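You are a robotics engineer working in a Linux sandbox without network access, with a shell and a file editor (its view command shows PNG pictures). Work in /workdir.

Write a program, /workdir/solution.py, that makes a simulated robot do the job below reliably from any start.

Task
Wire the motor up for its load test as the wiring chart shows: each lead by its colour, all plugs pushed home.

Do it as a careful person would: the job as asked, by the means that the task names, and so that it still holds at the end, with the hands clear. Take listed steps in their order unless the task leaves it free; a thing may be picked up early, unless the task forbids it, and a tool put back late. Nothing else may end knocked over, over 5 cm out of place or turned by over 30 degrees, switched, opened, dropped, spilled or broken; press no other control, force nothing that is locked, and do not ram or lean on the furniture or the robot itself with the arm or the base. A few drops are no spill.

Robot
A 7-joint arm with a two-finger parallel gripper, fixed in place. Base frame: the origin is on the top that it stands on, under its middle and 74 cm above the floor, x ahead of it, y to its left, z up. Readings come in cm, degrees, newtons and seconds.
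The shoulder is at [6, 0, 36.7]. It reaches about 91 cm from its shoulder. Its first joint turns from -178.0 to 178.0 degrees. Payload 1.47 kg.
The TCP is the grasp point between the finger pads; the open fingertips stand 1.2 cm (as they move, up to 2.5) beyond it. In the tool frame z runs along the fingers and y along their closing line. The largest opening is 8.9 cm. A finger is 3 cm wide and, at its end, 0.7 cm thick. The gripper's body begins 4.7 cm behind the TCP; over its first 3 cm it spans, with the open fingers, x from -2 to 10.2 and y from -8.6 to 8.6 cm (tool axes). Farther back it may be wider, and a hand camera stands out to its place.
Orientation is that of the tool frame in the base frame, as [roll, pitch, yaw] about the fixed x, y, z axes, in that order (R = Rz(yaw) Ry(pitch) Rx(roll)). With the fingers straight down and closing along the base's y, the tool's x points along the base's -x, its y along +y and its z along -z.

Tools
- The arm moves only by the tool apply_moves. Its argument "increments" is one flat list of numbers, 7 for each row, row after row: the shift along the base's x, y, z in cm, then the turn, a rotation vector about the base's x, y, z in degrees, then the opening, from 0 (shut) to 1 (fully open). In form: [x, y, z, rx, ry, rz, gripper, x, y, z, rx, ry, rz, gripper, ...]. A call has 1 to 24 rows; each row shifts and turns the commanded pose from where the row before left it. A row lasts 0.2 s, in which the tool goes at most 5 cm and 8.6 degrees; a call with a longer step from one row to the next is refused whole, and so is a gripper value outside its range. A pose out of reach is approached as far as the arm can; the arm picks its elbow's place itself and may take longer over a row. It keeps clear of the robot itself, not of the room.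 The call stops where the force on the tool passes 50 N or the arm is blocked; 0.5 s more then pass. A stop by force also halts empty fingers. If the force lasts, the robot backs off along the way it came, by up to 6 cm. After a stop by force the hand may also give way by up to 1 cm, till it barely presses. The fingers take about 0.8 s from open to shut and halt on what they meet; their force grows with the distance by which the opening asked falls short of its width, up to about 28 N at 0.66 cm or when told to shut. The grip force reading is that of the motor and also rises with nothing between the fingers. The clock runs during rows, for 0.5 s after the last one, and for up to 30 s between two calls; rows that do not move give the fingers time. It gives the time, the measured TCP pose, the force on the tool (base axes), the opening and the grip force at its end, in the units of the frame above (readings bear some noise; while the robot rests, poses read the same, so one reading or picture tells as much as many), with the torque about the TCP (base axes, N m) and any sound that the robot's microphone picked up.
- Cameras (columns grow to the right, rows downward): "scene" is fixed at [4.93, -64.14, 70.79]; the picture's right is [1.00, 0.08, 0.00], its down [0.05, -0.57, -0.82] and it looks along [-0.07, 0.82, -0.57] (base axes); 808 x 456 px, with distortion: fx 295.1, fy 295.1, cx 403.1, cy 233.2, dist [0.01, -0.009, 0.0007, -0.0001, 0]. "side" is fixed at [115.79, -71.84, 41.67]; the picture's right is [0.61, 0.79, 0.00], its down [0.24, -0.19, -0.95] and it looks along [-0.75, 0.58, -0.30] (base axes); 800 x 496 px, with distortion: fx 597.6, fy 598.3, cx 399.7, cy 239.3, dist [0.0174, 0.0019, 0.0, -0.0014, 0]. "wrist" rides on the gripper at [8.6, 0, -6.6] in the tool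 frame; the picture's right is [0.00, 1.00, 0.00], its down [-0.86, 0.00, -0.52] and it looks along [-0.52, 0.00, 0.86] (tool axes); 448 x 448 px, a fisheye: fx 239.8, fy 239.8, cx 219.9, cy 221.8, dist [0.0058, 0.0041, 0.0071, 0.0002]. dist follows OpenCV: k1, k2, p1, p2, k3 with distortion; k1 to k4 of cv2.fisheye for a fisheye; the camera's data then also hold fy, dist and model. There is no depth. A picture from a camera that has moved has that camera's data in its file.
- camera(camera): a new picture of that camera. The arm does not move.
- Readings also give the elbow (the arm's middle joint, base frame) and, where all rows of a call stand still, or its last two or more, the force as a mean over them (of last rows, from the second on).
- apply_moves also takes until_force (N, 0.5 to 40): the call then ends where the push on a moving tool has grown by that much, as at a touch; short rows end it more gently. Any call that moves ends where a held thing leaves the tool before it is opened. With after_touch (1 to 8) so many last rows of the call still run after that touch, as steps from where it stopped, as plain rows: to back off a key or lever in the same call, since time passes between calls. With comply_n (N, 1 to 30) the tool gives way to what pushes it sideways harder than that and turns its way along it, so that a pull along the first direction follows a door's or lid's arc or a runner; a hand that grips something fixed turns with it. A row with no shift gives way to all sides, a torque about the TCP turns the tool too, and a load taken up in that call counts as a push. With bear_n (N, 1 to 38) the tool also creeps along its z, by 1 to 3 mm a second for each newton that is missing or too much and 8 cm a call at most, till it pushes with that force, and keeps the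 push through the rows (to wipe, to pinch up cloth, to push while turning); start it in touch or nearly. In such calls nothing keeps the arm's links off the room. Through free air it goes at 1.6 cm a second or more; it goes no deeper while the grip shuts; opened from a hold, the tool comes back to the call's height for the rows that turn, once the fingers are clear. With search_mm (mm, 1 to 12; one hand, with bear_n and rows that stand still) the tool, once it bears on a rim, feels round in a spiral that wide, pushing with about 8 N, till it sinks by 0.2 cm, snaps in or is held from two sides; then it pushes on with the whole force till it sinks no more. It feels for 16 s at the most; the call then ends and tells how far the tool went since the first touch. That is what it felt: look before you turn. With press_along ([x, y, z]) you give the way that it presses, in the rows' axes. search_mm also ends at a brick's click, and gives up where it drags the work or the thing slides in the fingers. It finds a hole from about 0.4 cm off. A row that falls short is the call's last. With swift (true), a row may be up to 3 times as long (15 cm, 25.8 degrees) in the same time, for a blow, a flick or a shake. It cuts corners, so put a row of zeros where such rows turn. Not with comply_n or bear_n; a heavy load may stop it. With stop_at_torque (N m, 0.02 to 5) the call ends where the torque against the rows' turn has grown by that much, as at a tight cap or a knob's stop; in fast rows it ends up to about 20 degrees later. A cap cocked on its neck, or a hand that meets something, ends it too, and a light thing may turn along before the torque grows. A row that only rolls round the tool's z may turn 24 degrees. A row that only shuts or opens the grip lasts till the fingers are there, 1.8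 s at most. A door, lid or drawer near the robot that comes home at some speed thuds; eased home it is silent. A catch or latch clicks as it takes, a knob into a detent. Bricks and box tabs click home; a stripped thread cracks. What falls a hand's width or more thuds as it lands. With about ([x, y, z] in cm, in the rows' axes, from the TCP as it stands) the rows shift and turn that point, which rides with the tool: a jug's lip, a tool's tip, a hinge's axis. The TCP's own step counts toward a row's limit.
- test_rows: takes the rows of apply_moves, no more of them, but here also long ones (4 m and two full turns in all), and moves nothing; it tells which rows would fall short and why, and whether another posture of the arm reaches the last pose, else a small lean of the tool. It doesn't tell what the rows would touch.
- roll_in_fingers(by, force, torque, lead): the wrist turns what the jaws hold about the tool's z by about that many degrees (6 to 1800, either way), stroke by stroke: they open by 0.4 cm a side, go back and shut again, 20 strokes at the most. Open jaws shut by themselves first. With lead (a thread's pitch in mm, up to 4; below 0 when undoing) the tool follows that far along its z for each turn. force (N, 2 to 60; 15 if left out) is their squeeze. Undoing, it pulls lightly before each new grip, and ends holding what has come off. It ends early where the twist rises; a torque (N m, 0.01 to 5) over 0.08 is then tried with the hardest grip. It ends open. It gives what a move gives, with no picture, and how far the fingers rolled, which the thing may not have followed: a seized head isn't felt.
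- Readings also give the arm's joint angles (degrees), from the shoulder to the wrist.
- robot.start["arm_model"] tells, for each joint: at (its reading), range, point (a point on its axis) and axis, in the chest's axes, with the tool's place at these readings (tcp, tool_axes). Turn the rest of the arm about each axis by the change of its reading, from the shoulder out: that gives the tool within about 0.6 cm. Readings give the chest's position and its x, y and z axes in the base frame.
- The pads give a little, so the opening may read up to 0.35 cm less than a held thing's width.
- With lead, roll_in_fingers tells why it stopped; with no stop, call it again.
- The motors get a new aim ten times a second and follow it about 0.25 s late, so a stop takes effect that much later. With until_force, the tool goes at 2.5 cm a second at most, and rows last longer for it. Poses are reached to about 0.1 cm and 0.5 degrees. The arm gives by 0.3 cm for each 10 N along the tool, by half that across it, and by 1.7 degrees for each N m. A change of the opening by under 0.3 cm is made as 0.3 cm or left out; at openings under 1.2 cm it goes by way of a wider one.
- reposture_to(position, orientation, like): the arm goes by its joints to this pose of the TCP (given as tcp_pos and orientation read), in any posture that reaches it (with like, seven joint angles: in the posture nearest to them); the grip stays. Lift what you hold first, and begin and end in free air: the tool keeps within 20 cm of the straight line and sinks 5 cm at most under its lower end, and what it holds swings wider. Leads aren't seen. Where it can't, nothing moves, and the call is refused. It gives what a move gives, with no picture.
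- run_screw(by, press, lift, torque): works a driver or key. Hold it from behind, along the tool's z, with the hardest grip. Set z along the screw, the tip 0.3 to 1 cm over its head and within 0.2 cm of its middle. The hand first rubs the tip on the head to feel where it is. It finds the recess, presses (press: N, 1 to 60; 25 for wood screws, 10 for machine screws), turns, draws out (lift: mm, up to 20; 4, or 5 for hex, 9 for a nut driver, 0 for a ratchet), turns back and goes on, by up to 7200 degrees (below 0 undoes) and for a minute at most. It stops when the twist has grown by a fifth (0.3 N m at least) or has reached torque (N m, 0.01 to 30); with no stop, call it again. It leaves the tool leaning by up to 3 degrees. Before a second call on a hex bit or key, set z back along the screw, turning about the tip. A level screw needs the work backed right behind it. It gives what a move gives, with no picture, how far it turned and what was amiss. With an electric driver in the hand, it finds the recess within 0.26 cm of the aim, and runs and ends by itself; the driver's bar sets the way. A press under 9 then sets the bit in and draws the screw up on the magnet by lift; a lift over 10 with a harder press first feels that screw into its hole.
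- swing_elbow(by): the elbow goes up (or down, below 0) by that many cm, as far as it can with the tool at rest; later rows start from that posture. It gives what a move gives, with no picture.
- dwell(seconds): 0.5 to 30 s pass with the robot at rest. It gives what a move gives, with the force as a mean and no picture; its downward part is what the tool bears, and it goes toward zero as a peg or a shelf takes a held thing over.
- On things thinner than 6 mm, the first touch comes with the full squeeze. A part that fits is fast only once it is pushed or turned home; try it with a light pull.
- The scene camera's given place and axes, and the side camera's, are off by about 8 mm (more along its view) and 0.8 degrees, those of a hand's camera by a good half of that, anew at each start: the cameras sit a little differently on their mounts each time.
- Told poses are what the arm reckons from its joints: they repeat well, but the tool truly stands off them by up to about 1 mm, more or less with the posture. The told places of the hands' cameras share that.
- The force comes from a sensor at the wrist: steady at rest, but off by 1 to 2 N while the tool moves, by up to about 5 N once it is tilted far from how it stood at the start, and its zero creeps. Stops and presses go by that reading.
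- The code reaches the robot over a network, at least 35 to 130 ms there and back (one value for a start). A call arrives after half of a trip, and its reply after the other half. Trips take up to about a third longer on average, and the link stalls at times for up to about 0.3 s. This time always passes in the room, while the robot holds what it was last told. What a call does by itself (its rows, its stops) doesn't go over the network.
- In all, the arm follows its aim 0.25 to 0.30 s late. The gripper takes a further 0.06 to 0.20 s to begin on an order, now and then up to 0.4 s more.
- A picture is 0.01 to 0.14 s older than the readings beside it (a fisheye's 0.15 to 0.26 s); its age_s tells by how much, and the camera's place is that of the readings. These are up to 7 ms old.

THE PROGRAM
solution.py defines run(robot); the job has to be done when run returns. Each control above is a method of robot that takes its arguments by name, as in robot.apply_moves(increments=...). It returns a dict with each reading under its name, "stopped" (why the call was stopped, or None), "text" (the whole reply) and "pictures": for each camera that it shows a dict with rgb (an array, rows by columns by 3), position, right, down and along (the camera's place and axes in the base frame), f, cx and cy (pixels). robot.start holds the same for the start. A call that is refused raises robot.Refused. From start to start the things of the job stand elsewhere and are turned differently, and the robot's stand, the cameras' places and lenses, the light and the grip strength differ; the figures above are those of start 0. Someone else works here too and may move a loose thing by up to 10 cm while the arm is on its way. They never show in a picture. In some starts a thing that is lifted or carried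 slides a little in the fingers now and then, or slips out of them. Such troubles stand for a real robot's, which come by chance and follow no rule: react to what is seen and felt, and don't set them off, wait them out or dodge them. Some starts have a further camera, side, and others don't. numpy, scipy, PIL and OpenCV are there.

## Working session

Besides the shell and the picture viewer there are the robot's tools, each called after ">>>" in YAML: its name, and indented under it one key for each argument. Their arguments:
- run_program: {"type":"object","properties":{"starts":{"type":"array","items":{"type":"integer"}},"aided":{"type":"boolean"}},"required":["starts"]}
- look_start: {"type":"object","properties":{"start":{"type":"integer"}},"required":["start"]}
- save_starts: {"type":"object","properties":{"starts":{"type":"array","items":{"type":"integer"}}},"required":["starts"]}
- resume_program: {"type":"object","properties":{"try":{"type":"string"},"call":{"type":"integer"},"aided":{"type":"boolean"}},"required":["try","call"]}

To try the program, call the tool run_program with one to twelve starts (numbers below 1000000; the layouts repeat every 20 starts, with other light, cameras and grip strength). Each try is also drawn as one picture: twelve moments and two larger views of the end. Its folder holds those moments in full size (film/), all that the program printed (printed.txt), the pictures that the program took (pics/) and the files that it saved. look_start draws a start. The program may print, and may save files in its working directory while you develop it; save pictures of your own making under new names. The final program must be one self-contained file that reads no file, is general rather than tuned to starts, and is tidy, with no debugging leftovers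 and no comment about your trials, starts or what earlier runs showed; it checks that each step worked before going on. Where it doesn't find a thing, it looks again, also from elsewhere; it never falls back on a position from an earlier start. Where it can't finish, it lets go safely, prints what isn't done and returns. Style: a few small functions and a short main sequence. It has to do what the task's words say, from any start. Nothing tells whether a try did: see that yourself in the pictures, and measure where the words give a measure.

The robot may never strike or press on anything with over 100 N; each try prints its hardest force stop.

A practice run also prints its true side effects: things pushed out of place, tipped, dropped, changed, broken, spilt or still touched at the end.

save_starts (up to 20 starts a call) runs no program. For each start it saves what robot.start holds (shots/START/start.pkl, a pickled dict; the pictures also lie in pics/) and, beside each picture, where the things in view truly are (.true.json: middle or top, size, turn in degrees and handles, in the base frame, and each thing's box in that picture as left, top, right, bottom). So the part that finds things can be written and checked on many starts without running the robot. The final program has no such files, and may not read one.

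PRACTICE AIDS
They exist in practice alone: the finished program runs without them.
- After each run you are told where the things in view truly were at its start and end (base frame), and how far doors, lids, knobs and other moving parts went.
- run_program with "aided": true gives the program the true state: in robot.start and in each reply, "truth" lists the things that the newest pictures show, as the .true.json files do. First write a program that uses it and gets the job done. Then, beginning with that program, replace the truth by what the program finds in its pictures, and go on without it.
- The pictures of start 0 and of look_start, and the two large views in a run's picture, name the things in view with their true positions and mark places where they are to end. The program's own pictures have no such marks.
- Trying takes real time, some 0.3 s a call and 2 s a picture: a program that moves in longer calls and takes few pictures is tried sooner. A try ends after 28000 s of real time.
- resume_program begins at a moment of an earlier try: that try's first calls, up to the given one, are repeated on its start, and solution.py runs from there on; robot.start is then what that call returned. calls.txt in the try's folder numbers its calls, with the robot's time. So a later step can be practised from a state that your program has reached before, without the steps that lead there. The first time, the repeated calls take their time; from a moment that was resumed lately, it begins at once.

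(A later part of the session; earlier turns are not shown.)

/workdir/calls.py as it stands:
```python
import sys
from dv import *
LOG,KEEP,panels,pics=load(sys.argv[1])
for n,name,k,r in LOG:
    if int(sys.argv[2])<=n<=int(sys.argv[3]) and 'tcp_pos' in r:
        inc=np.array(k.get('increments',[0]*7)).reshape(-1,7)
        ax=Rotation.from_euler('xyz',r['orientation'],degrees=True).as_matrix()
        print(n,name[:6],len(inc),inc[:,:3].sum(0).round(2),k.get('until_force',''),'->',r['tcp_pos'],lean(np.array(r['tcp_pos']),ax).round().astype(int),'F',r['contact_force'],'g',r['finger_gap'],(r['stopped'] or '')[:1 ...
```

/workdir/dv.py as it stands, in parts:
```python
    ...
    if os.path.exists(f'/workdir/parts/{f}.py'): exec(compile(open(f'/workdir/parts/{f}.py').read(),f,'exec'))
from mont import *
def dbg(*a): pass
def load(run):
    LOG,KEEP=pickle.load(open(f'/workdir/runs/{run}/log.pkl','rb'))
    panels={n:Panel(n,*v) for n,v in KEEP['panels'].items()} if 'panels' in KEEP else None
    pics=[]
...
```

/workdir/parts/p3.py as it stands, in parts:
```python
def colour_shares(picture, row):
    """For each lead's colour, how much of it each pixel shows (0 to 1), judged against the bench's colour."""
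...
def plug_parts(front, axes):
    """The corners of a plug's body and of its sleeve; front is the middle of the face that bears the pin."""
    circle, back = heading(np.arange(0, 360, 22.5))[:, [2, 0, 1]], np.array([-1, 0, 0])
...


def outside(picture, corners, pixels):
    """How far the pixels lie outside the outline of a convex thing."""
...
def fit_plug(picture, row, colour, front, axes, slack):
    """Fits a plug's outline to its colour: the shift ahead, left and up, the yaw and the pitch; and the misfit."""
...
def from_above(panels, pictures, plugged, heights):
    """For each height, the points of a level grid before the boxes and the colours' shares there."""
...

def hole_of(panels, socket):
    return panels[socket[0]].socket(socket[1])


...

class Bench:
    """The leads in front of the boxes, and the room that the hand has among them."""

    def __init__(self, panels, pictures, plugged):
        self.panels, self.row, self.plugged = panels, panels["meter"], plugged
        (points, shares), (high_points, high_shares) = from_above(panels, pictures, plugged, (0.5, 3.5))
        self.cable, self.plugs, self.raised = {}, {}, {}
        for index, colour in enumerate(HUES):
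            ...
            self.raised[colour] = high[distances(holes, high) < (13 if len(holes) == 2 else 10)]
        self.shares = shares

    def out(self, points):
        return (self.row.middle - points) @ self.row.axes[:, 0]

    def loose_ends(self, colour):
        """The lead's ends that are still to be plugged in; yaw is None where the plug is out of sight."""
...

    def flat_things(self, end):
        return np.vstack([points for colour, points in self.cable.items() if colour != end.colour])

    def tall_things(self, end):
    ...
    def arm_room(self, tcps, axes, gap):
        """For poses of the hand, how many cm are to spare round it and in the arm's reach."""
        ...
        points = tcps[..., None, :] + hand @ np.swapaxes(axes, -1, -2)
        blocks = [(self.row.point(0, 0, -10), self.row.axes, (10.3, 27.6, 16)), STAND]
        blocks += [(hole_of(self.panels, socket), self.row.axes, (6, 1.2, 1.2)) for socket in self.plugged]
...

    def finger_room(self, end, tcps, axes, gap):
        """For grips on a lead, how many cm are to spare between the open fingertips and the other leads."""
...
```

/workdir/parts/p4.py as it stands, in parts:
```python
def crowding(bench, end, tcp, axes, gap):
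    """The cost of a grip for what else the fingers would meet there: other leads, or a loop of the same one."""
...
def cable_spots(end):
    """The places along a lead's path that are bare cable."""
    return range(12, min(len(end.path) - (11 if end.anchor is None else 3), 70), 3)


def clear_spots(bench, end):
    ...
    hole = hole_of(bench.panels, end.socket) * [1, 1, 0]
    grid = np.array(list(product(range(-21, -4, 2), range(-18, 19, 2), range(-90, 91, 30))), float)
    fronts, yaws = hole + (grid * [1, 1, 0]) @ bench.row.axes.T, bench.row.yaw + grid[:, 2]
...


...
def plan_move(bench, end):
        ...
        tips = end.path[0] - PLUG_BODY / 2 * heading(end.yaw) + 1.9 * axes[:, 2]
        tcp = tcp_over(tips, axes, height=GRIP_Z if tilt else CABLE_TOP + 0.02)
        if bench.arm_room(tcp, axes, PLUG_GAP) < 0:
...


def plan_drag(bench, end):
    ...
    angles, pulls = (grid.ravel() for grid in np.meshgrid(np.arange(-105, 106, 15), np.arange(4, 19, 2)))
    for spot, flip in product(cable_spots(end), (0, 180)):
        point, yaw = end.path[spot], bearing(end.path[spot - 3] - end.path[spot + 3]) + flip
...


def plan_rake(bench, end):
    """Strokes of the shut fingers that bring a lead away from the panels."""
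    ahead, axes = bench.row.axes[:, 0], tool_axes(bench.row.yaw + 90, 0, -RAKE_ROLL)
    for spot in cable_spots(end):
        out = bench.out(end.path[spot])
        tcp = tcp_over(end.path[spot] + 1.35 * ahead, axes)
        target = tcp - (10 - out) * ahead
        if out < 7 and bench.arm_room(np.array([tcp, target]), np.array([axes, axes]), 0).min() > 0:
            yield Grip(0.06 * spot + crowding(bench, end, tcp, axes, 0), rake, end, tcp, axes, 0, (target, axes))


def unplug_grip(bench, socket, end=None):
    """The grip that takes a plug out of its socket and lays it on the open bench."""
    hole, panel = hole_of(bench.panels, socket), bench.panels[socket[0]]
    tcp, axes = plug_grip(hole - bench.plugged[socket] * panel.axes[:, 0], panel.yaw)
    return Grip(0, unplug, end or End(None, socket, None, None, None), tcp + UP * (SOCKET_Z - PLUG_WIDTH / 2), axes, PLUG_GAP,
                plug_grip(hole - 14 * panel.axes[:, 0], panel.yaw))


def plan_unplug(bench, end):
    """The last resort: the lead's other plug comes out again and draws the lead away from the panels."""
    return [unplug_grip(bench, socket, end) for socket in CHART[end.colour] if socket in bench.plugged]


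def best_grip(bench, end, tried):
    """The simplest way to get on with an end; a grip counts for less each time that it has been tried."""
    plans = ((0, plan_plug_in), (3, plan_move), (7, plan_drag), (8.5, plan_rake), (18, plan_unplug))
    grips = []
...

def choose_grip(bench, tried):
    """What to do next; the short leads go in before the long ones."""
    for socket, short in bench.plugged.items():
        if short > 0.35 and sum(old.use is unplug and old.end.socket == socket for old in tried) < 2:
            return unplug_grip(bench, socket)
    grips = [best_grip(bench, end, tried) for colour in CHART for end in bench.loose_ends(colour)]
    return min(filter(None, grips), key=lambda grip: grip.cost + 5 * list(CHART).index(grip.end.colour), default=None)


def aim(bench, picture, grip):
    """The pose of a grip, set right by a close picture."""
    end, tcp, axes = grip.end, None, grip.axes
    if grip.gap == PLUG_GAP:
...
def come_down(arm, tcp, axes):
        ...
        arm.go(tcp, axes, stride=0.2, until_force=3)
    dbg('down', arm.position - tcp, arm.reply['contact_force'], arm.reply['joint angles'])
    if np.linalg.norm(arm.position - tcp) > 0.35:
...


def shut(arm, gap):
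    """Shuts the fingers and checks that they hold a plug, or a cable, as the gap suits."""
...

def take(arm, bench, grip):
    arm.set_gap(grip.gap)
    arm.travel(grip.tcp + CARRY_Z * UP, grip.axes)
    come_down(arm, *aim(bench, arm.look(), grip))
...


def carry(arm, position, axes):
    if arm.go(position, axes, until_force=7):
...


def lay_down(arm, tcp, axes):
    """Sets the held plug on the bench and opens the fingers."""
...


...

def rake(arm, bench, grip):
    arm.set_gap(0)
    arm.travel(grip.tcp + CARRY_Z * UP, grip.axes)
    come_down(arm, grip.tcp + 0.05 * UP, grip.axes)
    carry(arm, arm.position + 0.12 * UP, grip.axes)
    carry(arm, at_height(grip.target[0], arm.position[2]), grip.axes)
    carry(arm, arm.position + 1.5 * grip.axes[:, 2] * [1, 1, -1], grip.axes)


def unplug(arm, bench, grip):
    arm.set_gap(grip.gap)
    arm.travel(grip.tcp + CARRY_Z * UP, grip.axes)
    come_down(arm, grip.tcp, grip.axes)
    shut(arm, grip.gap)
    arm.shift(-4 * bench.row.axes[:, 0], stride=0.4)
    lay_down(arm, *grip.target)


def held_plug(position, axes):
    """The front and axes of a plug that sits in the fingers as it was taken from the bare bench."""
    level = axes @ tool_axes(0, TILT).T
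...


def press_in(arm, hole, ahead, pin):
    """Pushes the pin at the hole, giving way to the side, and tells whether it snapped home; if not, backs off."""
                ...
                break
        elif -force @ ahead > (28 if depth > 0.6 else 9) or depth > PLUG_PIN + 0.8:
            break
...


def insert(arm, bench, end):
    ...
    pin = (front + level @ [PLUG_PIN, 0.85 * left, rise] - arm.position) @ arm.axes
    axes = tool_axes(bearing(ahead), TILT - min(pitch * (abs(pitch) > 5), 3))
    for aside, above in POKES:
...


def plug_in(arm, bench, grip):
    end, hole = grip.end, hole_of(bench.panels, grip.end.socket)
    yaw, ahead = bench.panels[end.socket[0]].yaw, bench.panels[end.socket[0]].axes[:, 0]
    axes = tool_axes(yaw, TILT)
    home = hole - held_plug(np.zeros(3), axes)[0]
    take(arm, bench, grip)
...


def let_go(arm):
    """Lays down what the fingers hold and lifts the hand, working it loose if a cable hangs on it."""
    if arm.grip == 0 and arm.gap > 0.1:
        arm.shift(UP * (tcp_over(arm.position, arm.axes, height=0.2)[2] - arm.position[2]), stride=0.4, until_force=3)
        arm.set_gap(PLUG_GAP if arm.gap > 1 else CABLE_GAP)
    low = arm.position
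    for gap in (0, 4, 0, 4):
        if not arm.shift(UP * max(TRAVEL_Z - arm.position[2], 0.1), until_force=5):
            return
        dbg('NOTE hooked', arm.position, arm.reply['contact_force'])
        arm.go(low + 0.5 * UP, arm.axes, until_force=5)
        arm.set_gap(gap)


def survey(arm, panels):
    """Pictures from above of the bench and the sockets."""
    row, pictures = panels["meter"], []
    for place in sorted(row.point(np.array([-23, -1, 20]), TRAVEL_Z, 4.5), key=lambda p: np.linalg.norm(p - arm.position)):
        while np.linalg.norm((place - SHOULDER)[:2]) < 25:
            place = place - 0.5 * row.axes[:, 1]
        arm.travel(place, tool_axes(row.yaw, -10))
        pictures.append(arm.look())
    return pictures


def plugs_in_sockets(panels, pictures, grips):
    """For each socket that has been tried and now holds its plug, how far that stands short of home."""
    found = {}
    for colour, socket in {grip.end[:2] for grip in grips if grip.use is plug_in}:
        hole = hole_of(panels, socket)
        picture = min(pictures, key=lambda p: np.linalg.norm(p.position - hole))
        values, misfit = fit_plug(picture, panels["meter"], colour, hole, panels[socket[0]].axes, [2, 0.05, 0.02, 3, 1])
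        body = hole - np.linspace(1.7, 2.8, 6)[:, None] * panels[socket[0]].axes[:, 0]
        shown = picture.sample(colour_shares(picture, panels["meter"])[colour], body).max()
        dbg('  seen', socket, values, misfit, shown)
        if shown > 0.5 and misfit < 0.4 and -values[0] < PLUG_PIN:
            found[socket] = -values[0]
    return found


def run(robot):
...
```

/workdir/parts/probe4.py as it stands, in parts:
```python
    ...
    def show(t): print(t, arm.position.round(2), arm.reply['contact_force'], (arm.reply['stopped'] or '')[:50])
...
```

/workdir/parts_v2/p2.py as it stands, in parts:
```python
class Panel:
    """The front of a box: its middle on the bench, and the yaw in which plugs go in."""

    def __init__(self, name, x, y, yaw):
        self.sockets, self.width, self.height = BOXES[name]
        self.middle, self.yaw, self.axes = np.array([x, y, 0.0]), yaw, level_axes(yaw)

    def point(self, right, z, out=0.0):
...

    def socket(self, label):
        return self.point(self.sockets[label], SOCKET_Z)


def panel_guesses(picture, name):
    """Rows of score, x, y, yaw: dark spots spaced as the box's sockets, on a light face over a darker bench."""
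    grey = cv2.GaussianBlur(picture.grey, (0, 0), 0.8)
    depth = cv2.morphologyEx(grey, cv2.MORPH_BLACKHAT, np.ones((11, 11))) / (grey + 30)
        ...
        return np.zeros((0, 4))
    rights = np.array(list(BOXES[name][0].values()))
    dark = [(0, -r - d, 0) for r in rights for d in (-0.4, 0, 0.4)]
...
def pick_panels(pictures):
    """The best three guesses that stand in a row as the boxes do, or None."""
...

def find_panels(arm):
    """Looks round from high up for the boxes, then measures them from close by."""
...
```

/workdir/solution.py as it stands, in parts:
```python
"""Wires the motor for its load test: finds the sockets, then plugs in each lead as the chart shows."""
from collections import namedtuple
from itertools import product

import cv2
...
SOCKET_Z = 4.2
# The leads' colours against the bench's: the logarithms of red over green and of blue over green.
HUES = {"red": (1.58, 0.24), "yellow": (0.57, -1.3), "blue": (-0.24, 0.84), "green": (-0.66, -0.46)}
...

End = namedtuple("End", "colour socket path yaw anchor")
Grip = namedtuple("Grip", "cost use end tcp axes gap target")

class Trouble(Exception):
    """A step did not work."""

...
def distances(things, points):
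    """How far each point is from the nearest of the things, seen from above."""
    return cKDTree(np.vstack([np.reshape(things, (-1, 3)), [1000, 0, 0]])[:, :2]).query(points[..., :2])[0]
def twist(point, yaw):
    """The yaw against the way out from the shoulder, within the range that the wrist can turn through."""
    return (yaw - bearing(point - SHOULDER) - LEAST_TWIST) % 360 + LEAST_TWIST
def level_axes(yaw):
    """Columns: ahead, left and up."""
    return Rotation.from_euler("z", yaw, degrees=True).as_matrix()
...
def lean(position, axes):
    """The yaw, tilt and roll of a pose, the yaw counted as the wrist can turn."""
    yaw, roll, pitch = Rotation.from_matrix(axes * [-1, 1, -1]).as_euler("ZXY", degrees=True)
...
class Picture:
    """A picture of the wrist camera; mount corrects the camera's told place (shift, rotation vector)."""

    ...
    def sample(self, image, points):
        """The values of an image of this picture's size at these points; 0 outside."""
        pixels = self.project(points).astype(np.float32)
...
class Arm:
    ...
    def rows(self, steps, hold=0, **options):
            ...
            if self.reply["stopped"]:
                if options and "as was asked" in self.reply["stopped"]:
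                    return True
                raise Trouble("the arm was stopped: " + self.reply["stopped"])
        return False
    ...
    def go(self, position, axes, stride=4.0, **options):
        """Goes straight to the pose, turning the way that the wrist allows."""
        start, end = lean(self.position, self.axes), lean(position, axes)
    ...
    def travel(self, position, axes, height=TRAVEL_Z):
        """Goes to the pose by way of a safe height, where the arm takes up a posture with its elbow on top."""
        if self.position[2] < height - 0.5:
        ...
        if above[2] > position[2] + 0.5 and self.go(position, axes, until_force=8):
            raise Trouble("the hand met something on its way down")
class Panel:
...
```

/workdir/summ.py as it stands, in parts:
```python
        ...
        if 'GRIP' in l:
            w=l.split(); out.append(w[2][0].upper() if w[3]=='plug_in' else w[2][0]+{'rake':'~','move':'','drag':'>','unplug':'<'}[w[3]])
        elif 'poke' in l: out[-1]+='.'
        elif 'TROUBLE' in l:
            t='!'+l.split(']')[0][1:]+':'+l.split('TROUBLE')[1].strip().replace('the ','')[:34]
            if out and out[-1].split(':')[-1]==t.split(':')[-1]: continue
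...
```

View /workdir/view/a.png

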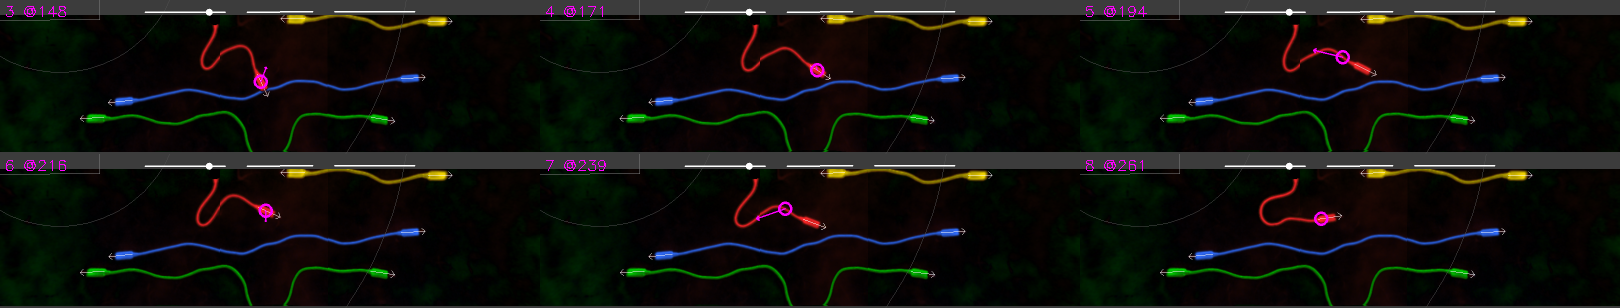

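```bash
cd /workdir && cp -r parts parts_v3
cat > build.sh <<'E'
cd /workdir && cat parts/p1.py parts/p2.py parts/p3.py parts/p4.py > solution.py
[ "$1" = final ] || cat parts/dev.py >> solution.py
python -m py_compile solution.py
E
cat > parts/p1.py <<'E'
"""Wires the motor for its load test: finds the sockets, then plugs in each lead as the chart shows.

Lengths are in cm, angles in degrees and forces in N. A yaw is the way that a plug's pin points.
"""
from collections import namedtuple
from contextlib import contextmanager
from itertools import product

import cv2
import numpy as np
from scipy import ndimage
from scipy.optimize import least_squares
from scipy.sparse import csgraph
from scipy.spatial import ConvexHull, cKDTree
from scipy.spatial.transform import Rotation
from scipy.special import expit

# The wiring chart: each lead's left and right socket, the short leads first.
CHART = {
    "red": (("supply", "L"), ("meter", "IN")),
    "yellow": (("meter", "OUT"), ("motor", "L")),
    "blue": (("supply", "N"), ("motor", "N")),
    "green": (("supply", "E"), ("motor", "E")),
}
SOCKETS = [socket for pair in CHART.values() for socket in pair]
# The boxes from left to right: their width, and their sockets to the right of the panel's middle.
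BOXES = {
    "supply": (16.0, {"E": -4.8, "N": 0.0, "L": 4.8}),
    "meter": (13.2, {"IN": -3.2, "OUT": 3.2}),
    "motor": (16.0, {"L": -4.8, "N": 0.0, "E": 4.8}),
}
SOCKET_Z = 4.2
BENCH_DEPTH = 28.0  # from the panels to the front edge
# The leads' colours against the bench's: the logarithms of red over green and of blue over green.
HUES = {"red": (1.58, 0.24), "yellow": (0.57, -1.3), "blue": (-0.24, 0.84), "green": (-0.66, -0.46)}
PLUG_WIDTH, PLUG_BODY, PLUG_PIN, PLUG_SLEEVE, CABLE_TOP = 1.3, 3.2, 1.6, 1.0, 0.38
HOME = 0.35  # a plug that seems to stand farther out of its socket is not home

UP = np.array([0.0, 0.0, 1.0])
SHOULDER = np.array([6.0, 0.0, 36.7])
STAND = (np.array([0, 5, 0]), np.eye(3), (15.2, 19.7, 11.2))  # its middle, axes and half sizes
FLANGE, WRIST = 24.7, 7.6  # from the TCP back to the flange, and from there aside to the wrist
REACH, FOLDED, COLUMN = 63.3, 21.5, 9.5  # the shoulder's most to the wrist, least to the flange and to the hand
LEAST_TWIST = -25.0
FULL_GAP, FINGER_TIP, FINGER_HALF = 8.9, 2.5, 1.5
# The hand as blocks in the tool frame: x from and to, z from and to, half its width, and how that grows with the gap.
HAND = ((-1.5, 1.5, -0.5, 2.5, 0.7, 0.5), (-1.5, 1.5, -3.0, -1.0, 2.8, 0.5), (-2.0, 2.0, -6.0, -3.5, 5.3, 0.45),
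        (-3.8, 3.8, -20.0, -7.5, 5.3, 0), (-5.6, -3.8, -12.0, -8.4, 2.5, 0), (3.8, 10.8, -12.0, -5.5, 1.8, 0))

TILT, RAKE_ROLL = 17.0, 42.0  # how the fingers lean to keep the hand off the panels
TRAVEL_Z, CARRY_Z, GRIP_Z = 20.0, 6.0, 0.1
PLUG_GAP, CABLE_GAP = 2.3, 1.6  # how far the fingers open for them
GRIP_BACK = 1.85  # from the front of a plug to the middle of the fingertips
CELL = 0.1  # the grain of the view from above
MOST_GRIPS = 50
# Where the pin feels for its socket: to the left of the aim, and above it.
POKES = ((0, 0), (0, 0.22), (-0.2, 0.11), (0, -0.22), (0.2, 0.11), (-0.2, -0.11), (0.2, -0.11), (0, 0.44), (0, -0.44))
# Places from which to look for the boxes: bearing and distance from the shoulder, and the camera's yaw.
LOOKOUTS = ((-58, 42, 60), (-38, 52, 85), (-68, 55, 45), (-20, 50, 95), (-85, 42, 10), (15, 45, 130), (50, 45, 160))
# Rounds of close views of a panel: from how far aside, out and up, and with what tilt and roll.
CLOSE_VIEWS = (((0, 12, 14, 10, 0), (-25, 9, 9, 25, 0), (30, 13, 12, 0, 15)), ((0, 14, 11, 17, 0), (15, 10, 16, 0, 0)))

# A loose end of a lead: its path runs from the plug on, and its anchor is the other plug if that is in.
End = namedtuple("End", "colour socket path yaw anchor")
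# A way to take hold of an end, the function that uses it, and the pose in which the hand lets go.
Grip = namedtuple("Grip", "cost use end tcp axes gap target")


class Trouble(Exception):
    """A step did not work."""


@contextmanager
def reported():
    """Ends a block at its first trouble, and says what that was."""
    try:
        yield
    except Trouble as trouble:
        print("Trouble:", trouble)


# ---- Geometry

def heading(degrees):
    angle = np.radians(degrees)
    return np.stack([np.cos(angle), np.sin(angle), 0 * angle], -1)


def bearing(vector):
    return np.degrees(np.arctan2(vector[..., 1], vector[..., 0]))


def wrap(degrees):
    return (degrees + 180) % 360 - 180


def at_height(point, z):
    return np.array([point[0], point[1], z])


def distances(things, points):
    """How far each point is from the nearest of the things, seen from above."""
    return cKDTree(np.vstack([np.reshape(things, (-1, 3)), [1000, 0, 0]])[:, :2]).query(points[..., :2])[0]


def twist(point, yaw):
    """The yaw against the way out from the shoulder, within the range that the wrist can turn through."""
    return (yaw - bearing(point - SHOULDER) - LEAST_TWIST) % 360 + LEAST_TWIST


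def level_axes(yaw):
    """Columns: ahead, left and up."""
    return Rotation.from_euler("z", yaw, degrees=True).as_matrix()


def tool_axes(yaw, tilt=0.0, roll=0.0):
    """Fingers down, the camera behind them and looking along yaw; tilt leans the fingers ahead, roll to the left."""
    angles = np.stack(np.broadcast_arrays(yaw, roll, -tilt), -1)
    return Rotation.from_euler("ZXY", angles, degrees=True).as_matrix() * [-1, 1, -1]


def lean(position, axes):
    """The yaw, tilt and roll of a pose, the yaw counted as the wrist can turn."""
    yaw, roll, pitch = Rotation.from_matrix(axes * [-1, 1, -1]).as_euler("ZXY", degrees=True)
    return np.array([bearing(position - SHOULDER) + twist(position, yaw), -pitch, roll])


def reach_room(tcps, axes):
    """For poses of the hand, how many cm are to spare before the arm is stretched, folded or twisted too far."""
    flanges = tcps - FLANGE * axes[..., 2] - SHOULDER
    along, turn = (flanges * axes[..., 2]).sum(-1), twist(tcps, bearing(-axes[..., 0]))
    return np.min([REACH - np.hypot(along, np.sqrt((flanges ** 2).sum(-1) - along ** 2) - WRIST),
                   np.linalg.norm(flanges[..., :2], axis=-1) - FOLDED, (turn - 6) / 10, (325 - turn) / 10], 0)


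def tcp_over(tips, axes, height=0.0):
    """Where the TCP is when the shut fingertips stand that high over these points of the bench."""
    corner = FINGER_HALF * abs(axes[..., 2, :1]) + 0.7 * abs(axes[..., 2, 1:2])
    return tips * [1, 1, 0] - FINGER_TIP * axes[..., 2] + UP * (corner + height)


def plug_grip(fronts, yaws):
    """The poses in which plugs that lie so are taken for plugging in; a plug's front is the face with the pin."""
    axes = tool_axes(yaws, TILT)
    return tcp_over(fronts - GRIP_BACK * heading(yaws), axes, GRIP_Z), axes


def held_plug(position, axes):
    """The front and axes of a plug that sits in the fingers as it was taken from the bare bench."""
    level = axes @ tool_axes(0, TILT).T
    return position + level @ (UP * PLUG_WIDTH / 2 - plug_grip(np.zeros(3), 0)[0]), level


# ---- The camera and the arm

class Picture:
    """A picture of the wrist camera; mount corrects the camera's told place (shift, rotation vector)."""

    def __init__(self, data, mount):
        self.data, self.rgb = data, data["rgb"].astype(np.float32)
        self.grey = self.rgb.mean(2)
        self.told = Rotation.from_matrix(np.column_stack([data["right"], data["down"], data["along"]])).as_matrix()
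        self.centre, self.focus = np.array([data["cx"], data["cy"]]), np.array([data["f"], data["fy"]])
        self.angles = np.linspace(0, 2, 2000)
        self.radii = self.angles * np.polyval([*data["dist"][::-1], 1], self.angles ** 2)
        self.remount(mount)

    def remount(self, mount):
        self.position = self.data["position"] + self.told @ mount[:3]
        self.axes = self.told @ Rotation.from_rotvec(mount[3:]).as_matrix()

    def project(self, points):
        local = (points - self.position) @ self.axes
        off = np.hypot(local[..., 0], local[..., 1]) + 1e-9
        radius = np.interp(np.arctan2(off, local[..., 2]), self.angles, self.radii)
        return self.centre + self.focus * local[..., :2] * (radius / off)[..., None]

    def on_level(self, pixels, z):
        """The points at height z that the pixels show."""
        flat = (pixels - self.centre) / self.focus
        radius = np.linalg.norm(flat, axis=-1, keepdims=True) + 1e-9
        angle = np.interp(radius, self.radii, self.angles)
        rays = np.concatenate([flat / radius * np.sin(angle), np.cos(angle)], -1) @ self.axes.T
        return self.position + rays * (z - self.position[2]) / np.minimum(rays[..., 2:], -1e-3)

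    def sample(self, image, points):
        """The values of an image of this picture's size at these points; 0 outside."""
        pixels = self.project(points).astype(np.float32)
        values = cv2.remap(image, pixels.reshape(-1, points.shape[-2], 2), None, cv2.INTER_LINEAR)
        return values.reshape(points.shape[:-1] + image.shape[2:])


class Arm:
    """Moves the robot and keeps its newest readings. Moves tell whether a touch that was asked for ended them."""

    def __init__(self, robot):
        self.robot, self.mount, self.grip, self.heard = robot, np.zeros(6), 1.0, ""
        self.note(robot.start)

    def note(self, reply):
        self.reply, self.position, self.gap = reply, np.array(reply["tcp_pos"]), reply["finger_gap"]
        self.axes = Rotation.from_euler("xyz", reply["orientation"], degrees=True).as_matrix()
        self.heard += str(reply.get("heard", ""))
        stopped = reply.get("stopped")
        if stopped and "as was asked" not in stopped:
            raise Trouble("the arm was " + stopped)

    def look(self):
        self.note(self.robot.dwell(seconds=0.5))
        return Picture(self.robot.camera(camera="wrist")["pictures"]["wrist"], self.mount)

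    def rows(self, steps, hold=0, **options):
        """Runs steps of (shift, turn), then holds still for some rows."""
        steps = [*steps] + [np.zeros(6)] * hold
        for first in range(0, len(steps), 24):
            flat = [float(value) for step in steps[first:first + 24] for value in (*step, self.grip)]
            try:
                self.note(self.robot.apply_moves(increments=flat, **options))
            except self.robot.Refused as refusal:
                raise Trouble(f"a move was refused: {refusal}") from refusal
            if self.reply["stopped"]:
                return True
        return False

    def shift(self, by, stride=4.0, **options):
        count = int(np.linalg.norm(by) / stride) + 1
        return self.rows([np.r_[by, 0, 0, 0] / count] * count, **options)

    def set_gap(self, gap):
        self.grip = gap / FULL_GAP
        self.rows([], hold=3)

    def go(self, position, axes, stride=4.0, **options):
        """Goes straight to the pose, turning the way that the wrist allows."""
        start, end = lean(self.position, self.axes), lean(position, axes)
        by_joints = bearing(self.position - SHOULDER) + 180 - self.reply["joint angles"][6]
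        start[0] += 360 * round((by_joints - start[0]) / 360)
        count = int(max(np.linalg.norm(position - self.position) / stride, abs(end - start).sum() / 8)) + 1
        frames = Rotation.from_matrix(tool_axes(*np.linspace(start, end, count + 1).T))
        turns = (frames[1:] * frames[:-1].inv()).as_rotvec(degrees=True)
        return self.rows([np.r_[(position - self.position) / count, turn] for turn in turns], **options)

    def travel(self, position, axes, height=TRAVEL_Z):
        """Goes to the pose by way of a safe height, where the arm takes up a posture with its elbow on top."""
        if self.position[2] < height - 0.5 and self.shift(UP * (height - self.position[2]), until_force=10):
            raise Trouble("the hand met something on its way up")
        above = at_height(position, max(self.position[2], position[2]))
        turn, reach = bearing(position - SHOULDER), distances(SHOULDER, position) - 38
        like = np.array([turn, 1.8 * reach, 0, 145 - 2 * reach, 0, 45, min(180 + turn - lean(position, axes)[0], 170)])
        angles = Rotation.from_matrix(axes).as_euler("xyz", degrees=True)
        try:
            self.note(self.robot.reposture_to(position=above.tolist(), orientation=angles.tolist(), like=like.tolist()))
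        except self.robot.Refused:
            self.go(above, axes)
        if above[2] > position[2] + 0.5 and self.go(position, axes, until_force=8):
            raise Trouble("the hand met something on its way down")
E
python - <<'E'
s=open('/workdir/parts/p2.py').read()
s=s.replace('class Panel:','\n\n# ---- Finding the boxes\n\nclass Panel:',1)
s=s.replace("self.sockets, self.width, self.height = BOXES[name]","self.width, self.sockets = BOXES[name]")
s=s.replace("BOXES[name][0].values()","BOXES[name][1].values()")
i=s.index('def find_panels')
s=s[:i]+'''def measure_panels(arm, panels):
    """Sets the panels' places and the camera's mount right by close views, until each socket has been seen twice."""
    pictures, mount = [], arm.mount
    for views in CLOSE_VIEWS:
        for panel, (turn, out, z, tilt, roll) in product(panels.values(), views):
            place = panel.point(-0.8 * out * np.tan(np.radians(turn)), z, out)
            arm.travel(place, tool_axes(panel.yaw - turn, tilt, roll))
            pictures.append(arm.look())
        for reach in (2.2, 0.6):
            panels, mount, seen = fit_panels(panels, pictures, mount, reach)
        if all(seen.count(socket) >= 2 for socket in SOCKETS):
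            arm.mount = mount
            return panels
    raise Trouble("the sockets were not seen clearly")


def find_panels(arm):
    """Looks round from high up until the boxes are found and measured."""
    pictures = []
    for turn, radius, yaw in LOOKOUTS:
        with reported():
            arm.travel(at_height(SHOULDER + radius * heading(turn), 40), tool_axes(yaw, 10), height=47)
            pictures.append(arm.look())
            panels = pick_panels(pictures)
            if panels:
                return measure_panels(arm, panels)
    raise Trouble("the three boxes were not found")
'''
s=s.replace('''    def socket(self, label):
        return self.point(self.sockets[label], SOCKET_Z)
''','''    def socket(self, label):
        return self.point(self.sockets[label], SOCKET_Z)


def hole_of(panels, socket):
    return panels[socket[0]].socket(socket[1])
''')
open('/workdir/parts/p2.py','w').write(s)

s=open('/workdir/parts/p3.py').read()
s='\n\n# ---- Seeing the leads\n\n'+s.lstrip('\n')
s=s.replace('''"""The corners of a plug's body and of its sleeve; front is the middle of the face that bears the pin."""''','''"""The corners of a plug's body and of its sleeve."""''')
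a=s.index('def hole_of'); b=s.index('class Bench')
s=s[:a]+'''def plugs_in_sockets(panels, pictures, tried):
    """For each socket that has been tried and now holds its plug, how far that stands short of home."""
    found = {}
    for colour, socket in sorted({grip.end[:2] for grip in tried if grip.use is plug_in}):
        hole, axes = hole_of(panels, socket), panels[socket[0]].axes
        picture = min(pictures, key=lambda picture: np.linalg.norm(picture.position - hole))
        values, misfit = fit_plug(picture, panels["meter"], colour, hole, axes, [2, 0.05, 0.02, 3, 1])
        body = hole - np.linspace(1.7, 2.8, 6)[:, None] * axes[:, 0]
        shown = picture.sample(colour_shares(picture, panels["meter"])[colour], body).max()
        if shown > 0.5 and misfit < 0.4 and -values[0] < PLUG_PIN:
            found[socket] = -values[0]
    return found


'''+s[b:]
s=s.replace("        self.shares = shares\n","")
s=s.replace('''        self.panels, self.row, self.plugged = panels, panels["meter"], plugged
''','''        self.panels, self.row, self.plugged = panels, panels["meter"], plugged
        self.missing = [socket for socket in SOCKETS if plugged.get(socket, np.inf) > HOME]
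''')
s=s.replace('''    def out(self, points):
''','''    def out(self, points):
        """How far the points are in front of the panels."""
''')
s=s.replace('''    def flat_things(self, end):
''','''    def flat_things(self, end):
        """Points on the other leads."""
''')
a=s.index('        blocks = [(self.row.point(0, 0, -10)'); b=s.index('    def finger_room')
s=s[:a]+'''        blocks = [(box.point(0, 0, -10), box.axes, (10.3, box.width / 2 + 0.3, 16)) for box in self.panels.values()]
        blocks += [(self.row.point(0, 0, -11), self.row.axes, (10.3, 29, 16)), STAND]
        blocks += [(hole_of(self.panels, socket), self.row.axes, (6, 1.2, 1.2)) for socket in self.plugged]
        rooms = [(abs((points - middle) @ frame) - half).max(-1).min(-1) for middle, frame, half in blocks]
        return np.min([*rooms, distances(SHOULDER, points).min(-1) - COLUMN, reach_room(tcps, axes)], 0)

'''+s[b:]
open('/workdir/parts/p3.py','w').write(s.rstrip('\n')+'\n')

s=open('/workdir/parts/p4.py').read()
s='\n\n# ---- Choosing what to do next\n\n'+s.lstrip('\n')
s=''.join(l for l in s.splitlines(True) if not l.lstrip().startswith('dbg('))
def rep(a,b):
    global s
    assert s.count(a)==1,(a,s.count(a))
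    s=s.replace(a,b)
def between(a,b,new):
    global s
    i=s.index(a); j=s.index(b,i) if b else len(s)
    s=s[:i]+new+s[j:]
rep("else 3), 70), 3)","else 3), 70))")
rep("product(cable_spots(end), (0, 180))","product(cable_spots(end)[::3], (0, 180))")
rep("range(-90, 91, 30)","range(-60, 91, 30)")
rep("tcp_over(tips, axes, height=GRIP_Z if tilt","tcp_over(tips, axes, GRIP_Z if tilt")
between("def plan_rake","def plan_unplug",'''def plan_rake(bench, end):
    """Strokes of the shut fingers, set down behind the cable, that bring a lead away from the panels."""
    ahead = bench.row.axes[:, 0]
    for spot, behind, tilt in product(cable_spots(end), (1.35, 0.9), (0, -20)):
        axes, out = tool_axes(bench.row.yaw + 90, tilt, -RAKE_ROLL), bench.out(end.path[spot])
        tcp = tcp_over(end.path[spot] + behind * ahead, axes)
        target = tcp - (10 - out) * ahead
        if out < 7 and bench.arm_room(tcp, axes, 0) > -0.15 and bench.arm_room(target, axes, 0) > 0:
            cost = 0.06 * spot + 5 * (1.35 - behind) + 0.05 * abs(tilt) + crowding(bench, end, tcp, axes, 0)
            yield Grip(cost, rake, end, tcp, axes, 0, (target, axes))


def home_pose(panels, socket):
    """The hand's pose with its plug home; it rolls about the pin where the arm would be stretched or folded."""
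    options = (tool_axes(panels[socket[0]].yaw, TILT, roll) for roll in (0, 7, -7))
    poses = [(hole_of(panels, socket) - held_plug(np.zeros(3), axes)[0], axes) for axes in options]
    return max(poses, key=lambda pose: min(reach_room(*pose), 0.5))


def unplug_grip(bench, end, socket):
    """The grip that takes a plug out of its socket and lays it on the open bench."""
    (home, axes), ahead = home_pose(bench.panels, socket), bench.row.axes[:, 0]
    target = plug_grip(hole_of(bench.panels, socket) - 14 * ahead, bench.row.yaw)
    return Grip(0, unplug, end, home - bench.plugged[socket] * ahead, axes, PLUG_GAP, target)


''')
rep("unplug_grip(bench, socket, end) for","unplug_grip(bench, end, socket) for")
between("def choose_grip","def aim",'''def choose_grip(bench, tried):
    """What to do next: a plug that is not home comes out again; else the short leads go in before the long ones."""
    for socket in bench.missing:
        if socket in bench.plugged and sum(old.use is unplug and old.end.socket == socket for old in tried) < 3:
            return unplug_grip(bench, End(None, socket, None, None, None), socket)
    grips = [best_grip(bench, end, tried) for colour in CHART for end in bench.loose_ends(colour)]
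    return min(filter(None, grips), key=lambda grip: grip.cost + 5 * list(CHART).index(grip.end.colour), default=None)


# ---- Handling the leads

''')
between("def carry","def lay_down",'''def carry(arm, position, axes, force=7):
    if arm.go(position, axes, until_force=force):
        raise Trouble("the lead is caught")


''')
between("def rake","def press_in",'''def rake(arm, bench, grip):
    """Sets the shut fingers down between the cable and the panel, and draws them out just over the bench."""
    arm.set_gap(0)
    arm.travel(grip.tcp + CARRY_Z * UP - 2 * bench.row.axes[:, 0], grip.axes)
    come_down(arm, grip.tcp + 0.05 * UP, grip.axes)
    carry(arm, arm.position + 0.12 * UP, grip.axes)
    carry(arm, at_height(grip.target[0], arm.position[2]), grip.axes, force=14)
    carry(arm, arm.position + UP + bench.row.axes[:, 0], grip.axes)


def unplug(arm, bench, grip):
    arm.set_gap(grip.gap)
    arm.travel(grip.tcp + CARRY_Z * UP, grip.axes)
    come_down(arm, grip.tcp, grip.axes)
    shut(arm, grip.gap)
    arm.shift(-4 * bench.row.axes[:, 0], stride=0.4)
    lay_down(arm, *grip.target)


''')
rep("elif -force @ ahead > (28 if depth > 0.6 else 9) or","elif -force @ ahead > np.interp(depth, (0.15, 0.6), (9, 28)) or")
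rep("axes = tool_axes(bearing(ahead), TILT - min(pitch * (abs(pitch) > 5), 3))",
    "axes = tool_axes(bearing(ahead), TILT - min(pitch * (abs(pitch) > 5), 3), lean(arm.position, arm.axes)[2])")
between("def plug_in(","    take(arm, bench, grip)\n    carry(arm, arm.position + CARRY_Z * UP, arm.axes)\n    carry(arm, arm.position - max",'''def plug_in(arm, bench, grip):
    """Carries a plug to its socket and pushes it home; if it won't go, lays it down for a fresh grip."""
    end, ahead = grip.end, bench.row.axes[:, 0]
    home, axes = home_pose(bench.panels, end.socket)
''')
between("def let_go",None,'''def let_go(arm):
    """Lays down what the fingers hold and lifts the hand, working it loose if a cable hangs on it."""
    if arm.grip == 0 and arm.gap > 0.1:
        arm.shift(UP * (tcp_over(arm.position, arm.axes, 0.2)[2] - arm.position[2]), stride=0.4, until_force=3)
        arm.set_gap(PLUG_GAP if arm.gap > 1 else CABLE_GAP)
    low, axes = arm.position + 1.5 * UP, arm.axes
    for aside in heading(lean(low, axes)[0] + np.array([90, -90, 180, 0])):
        if not arm.shift(UP * max(TRAVEL_Z - arm.position[2], 0.1), until_force=5):
            return
        arm.go(low, axes, until_force=5)
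        arm.go(low + 2.5 * aside, axes, until_force=5)
    raise Trouble("the hand is caught in a lead")


# ---- The job

def survey(arm, row, out):
    """Pictures from above, taken along the row of boxes and that far in front of it."""
    pictures = []
    for place in sorted(row.point(np.array([-23, -1, 20]), TRAVEL_Z, out), key=lambda p: distances(arm.position, p)):
        while distances(SHOULDER, place) < 25:
            place = place - 0.5 * row.axes[:, 1]
        arm.travel(place, tool_axes(row.yaw, -10))
        pictures.append(arm.look())
    return pictures


def look_over(arm, panels, tried):
    """The bench as it is now and the next grip; looks from more places if a plug is missing and no grip is seen."""
    pictures = []
    for out in (4.5, 12):
        pictures += survey(arm, panels["meter"], out)
        bench = Bench(panels, pictures, plugs_in_sockets(panels, pictures, tried))
        grip = choose_grip(bench, tried)
        if grip or not bench.missing:
            break
    return bench, grip


def wire_up(arm, panels):
    """Looks and takes the next grip until there is none; gives the sockets in which no plug is home."""
    tried, missing = [], SOCKETS
    for grips_left in range(MOST_GRIPS, -1, -1):
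        with reported():
            bench, grip = look_over(arm, panels, tried)
            missing = bench.missing
            if not grip or not grips_left:
                break
            tried.append(grip)
            grip.use(arm, bench, grip)
        with reported():
            let_go(arm)
    return missing


def run(robot):
    arm, missing = Arm(robot), SOCKETS
    with reported():
        panels = find_panels(arm)
        missing = wire_up(arm, panels)
        arm.travel(panels["meter"].point(0, 30, 15), tool_axes(panels["meter"].yaw))
    for box, label in missing:
        print(f"Not done: no plug is home in socket {label} of the {box}.")
    if not missing:
        print("All eight plugs are home.")
''')
open('/workdir/parts/p4.py','w').write(s)
E
cat > parts/dev.py <<'E'


import pickle, time, sys
LOG, KEEP, DBG = [], {'steps': []}, []
class _Spy:
    def __init__(s, robot):
        s._r, s.start, s.Refused, s.n = robot, robot.start, robot.Refused, 0
    def __getattr__(s, name):
        def call(**k):
            try:
                r = getattr(s._r, name)(**k)
            except s.Refused as e:
                dbg('NOTE refused', name, np.array(k.get('position', 0)), str(e)[:150])
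                raise
            s.n += 1
            LOG.append((s.n, name, k, r))
            return r
        return call
def dbg(*a):
    DBG.append(f'[{SPY.n}] ' + ' '.join(str(np.round(x, 2).tolist()) if isinstance(x, (np.ndarray, float, np.floating)) else str(x) for x in a))
def _after(name):
    def deco(hook):
        f = globals()[name]
        def g(*a, **k):
            r = f(*a, **k)
            hook(r, *a, **k)
            return r
        globals()[name] = g
    return deco
@_after('measure_panels')
def _(panels, arm, *a):
    KEEP['mount'] = arm.mount; KEEP['panels'] = {n: [*p.middle[:2], p.yaw] for n, p in panels.items()}
@_after('choose_grip')
def _(grip, bench, tried):
    KEEP['steps'].append([SPY.n, dict(bench.plugged), grip and (grip.end.colour, grip.tcp, 0, grip.target)])
    if grip:
        dbg('GRIP', grip.end.colour, grip.use.__name__, grip.end.socket, 'cost', grip.cost, grip.tcp, lean(grip.tcp, grip.axes), 'n', len(bench.plugged))
    else:
        dbg('END', 8 - len(bench.missing), 'short', max([0., *bench.plugged.values()]))
@_after('fit_plug')
def _(r, picture, row, colour, *a):
    dbg('  fit', sys._getframe(2).f_code.co_name, colour, r[0], r[1])
@_after('shut')
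def _(r, arm, gap):
    dbg('  gap', arm.gap)
@_after('press_in')
def _(r, arm, hole, ahead, pin):
    k = -1 if r else -2
    rs = [x[3] for x in LOG[-12:] if 'mean force' in x[3]]
    dbg('  poke', r, 'F', max(-np.dot(x['mean force'], ahead) for x in rs), 'd', (np.array(LOG[k][3]['tcp_pos']) + arm.axes @ pin - hole) @ ahead)
@_after('let_go')
def _(r, arm):
    if LOG[-2][2].get('until_force') == 5 and LOG[-3][2].get('until_force') == 5 and LOG[-4][3].get('stopped'):
        dbg('NOTE hooked')
def _init(s, *a):
    Exception.__init__(s, *a); dbg('TROUBLE', *a)
Trouble.__init__ = _init
_run = run
def run(robot):
    global SPY, print
    SPY, t = _Spy(robot), time.process_time()
    print = lambda *a: None
    try:
        _run(SPY)
    finally:
        pickle.dump((LOG, KEEP), open('log.pkl', 'wb'))
        open('dbg.txt', 'w').write('\n'.join(DBG) + f'\ncpu {time.process_time() - t:.0f}\n')
E
python - <<'E'
s=open('/workdir/dv.py').read()
s=s.replace("from mont import *","""from mont import *
_Bench=Bench
class Bench(_Bench):
    def __init__(s,panels,pics,plugged):
        _Bench.__init__(s,panels,pics,plugged); s.shares=next(from_above(panels,pics,plugged,(0.5,)))[1]""")
open('/workdir/dv.py','w').write(s)
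s=open('/workdir/summ.py').read()
s=s.replace("{'rake':'~'","{'rake':'~'").replace("replace('the ','')[:34]","replace('the ','').replace('arm was stopped in row','')[:34]")
open('/workdir/summ.py','w').write(s)
E
sh build.sh; awk 'length>120{print FILENAME": "FNR": "length}' parts/p[1-4].py; python -m pyflakes solution.py 2>/dev/null | head
cat > t12.py <<'E'
from dv import *
LOG,KEEP,panels,pics=load('018_start14')
n,plugged,g=KEEP['steps'][0]
b=Bench(panels,[p for p in pics if p.n<=n][-3:],plugged)
for e in b.loose_ends('yellow'):
    t=time.time()
    for g in sorted(plan_rake(b,e),key=lambda g:g.cost)[:6]: print(e.socket,round(g.cost,2),g.tcp.round(2),lean(g.tcp,g.axes).round(),b.arm_room(g.tcp,g.axes,0).round(2))
    print(time.time()-t)
for s in SOCKETS: print(s,lean(*home_pose(panels,s)).round(),reach_room(*home_pose(panels,s)).round(1))
print([ (k,type(v).__name__) for k,v in pickle.load(open('shots/0/start.pkl','rb')).items() if k in('stopped','heard')], {(r['stopped'] or '')[:40] for n,name,k,r in LOG if name!='apply_moves' and 'stopped' in r})
E
python t12.py
```

```text
parts/p3.py: 37: 121
parts/p3.py: 177: 121
parts/p4.py: 34: 122
parts/p4.py: 88: 122
parts/p4.py: 136: 129
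parts/p4.py: 164: 125
('motor', 'L') 2.32 [ 71.78 -15.43   2.6 ] [180. -20. -42.] 0.67
('motor', 'L') 2.38 [ 71.29 -15.47   2.6 ] [180. -20. -42.] 0.71
('motor', 'L') 2.44 [ 70.79 -15.46   2.6 ] [180. -20. -42.] 0.7
('motor', 'L') 2.5 [ 70.29 -15.43   2.6 ] [180. -20. -42.] 0.68
('motor', 'L') 2.56 [ 69.79 -15.36   2.6 ] [180. -20. -42.] 0.61
('motor', 'L') 2.62 [ 69.32 -15.2    2.6 ] [180. -20. -42.] 0.44
0.1590113639831543
('meter', 'OUT') 3.15 [ 58.78 -13.8    2.33] [180.  -0. -42.] -0.11
('meter', 'OUT') 3.22 [ 68.57 -14.81   2.6 ] [180. -20. -42.] 0.06
('meter', 'OUT') 3.28 [ 69.01 -15.04   2.6 ] [180. -20. -42.] 0.29
('meter', 'OUT') 3.34 [ 69.47 -15.24   2.6 ] [180. -20. -42.] 0.49
('meter', 'OUT') 3.4 [ 69.94 -15.4    2.6 ] [180. -20. -42.] 0.64
('meter', 'OUT') 3.46 [ 70.44 -15.45   2.6 ] [180. -20. -42.] 0.69
0.1575019359588623
('supply', 'L') [90. 17.  0.] 11.0
('meter', 'IN') [90. 17.  0.] 10.4
('meter', 'OUT') [90. 17.  0.] 10.1
('motor', 'L') [90. 17.  0.] 8.3
('supply', 'N') [90. 17.  0.] 11.4
('motor', 'N') [90. 17.  0.] 3.8
('supply', 'E') [90. 17.  0.] 8.3
('motor', 'E') [90. 17. -7.] 2.2
[('stopped', 'NoneType')] {''}
```

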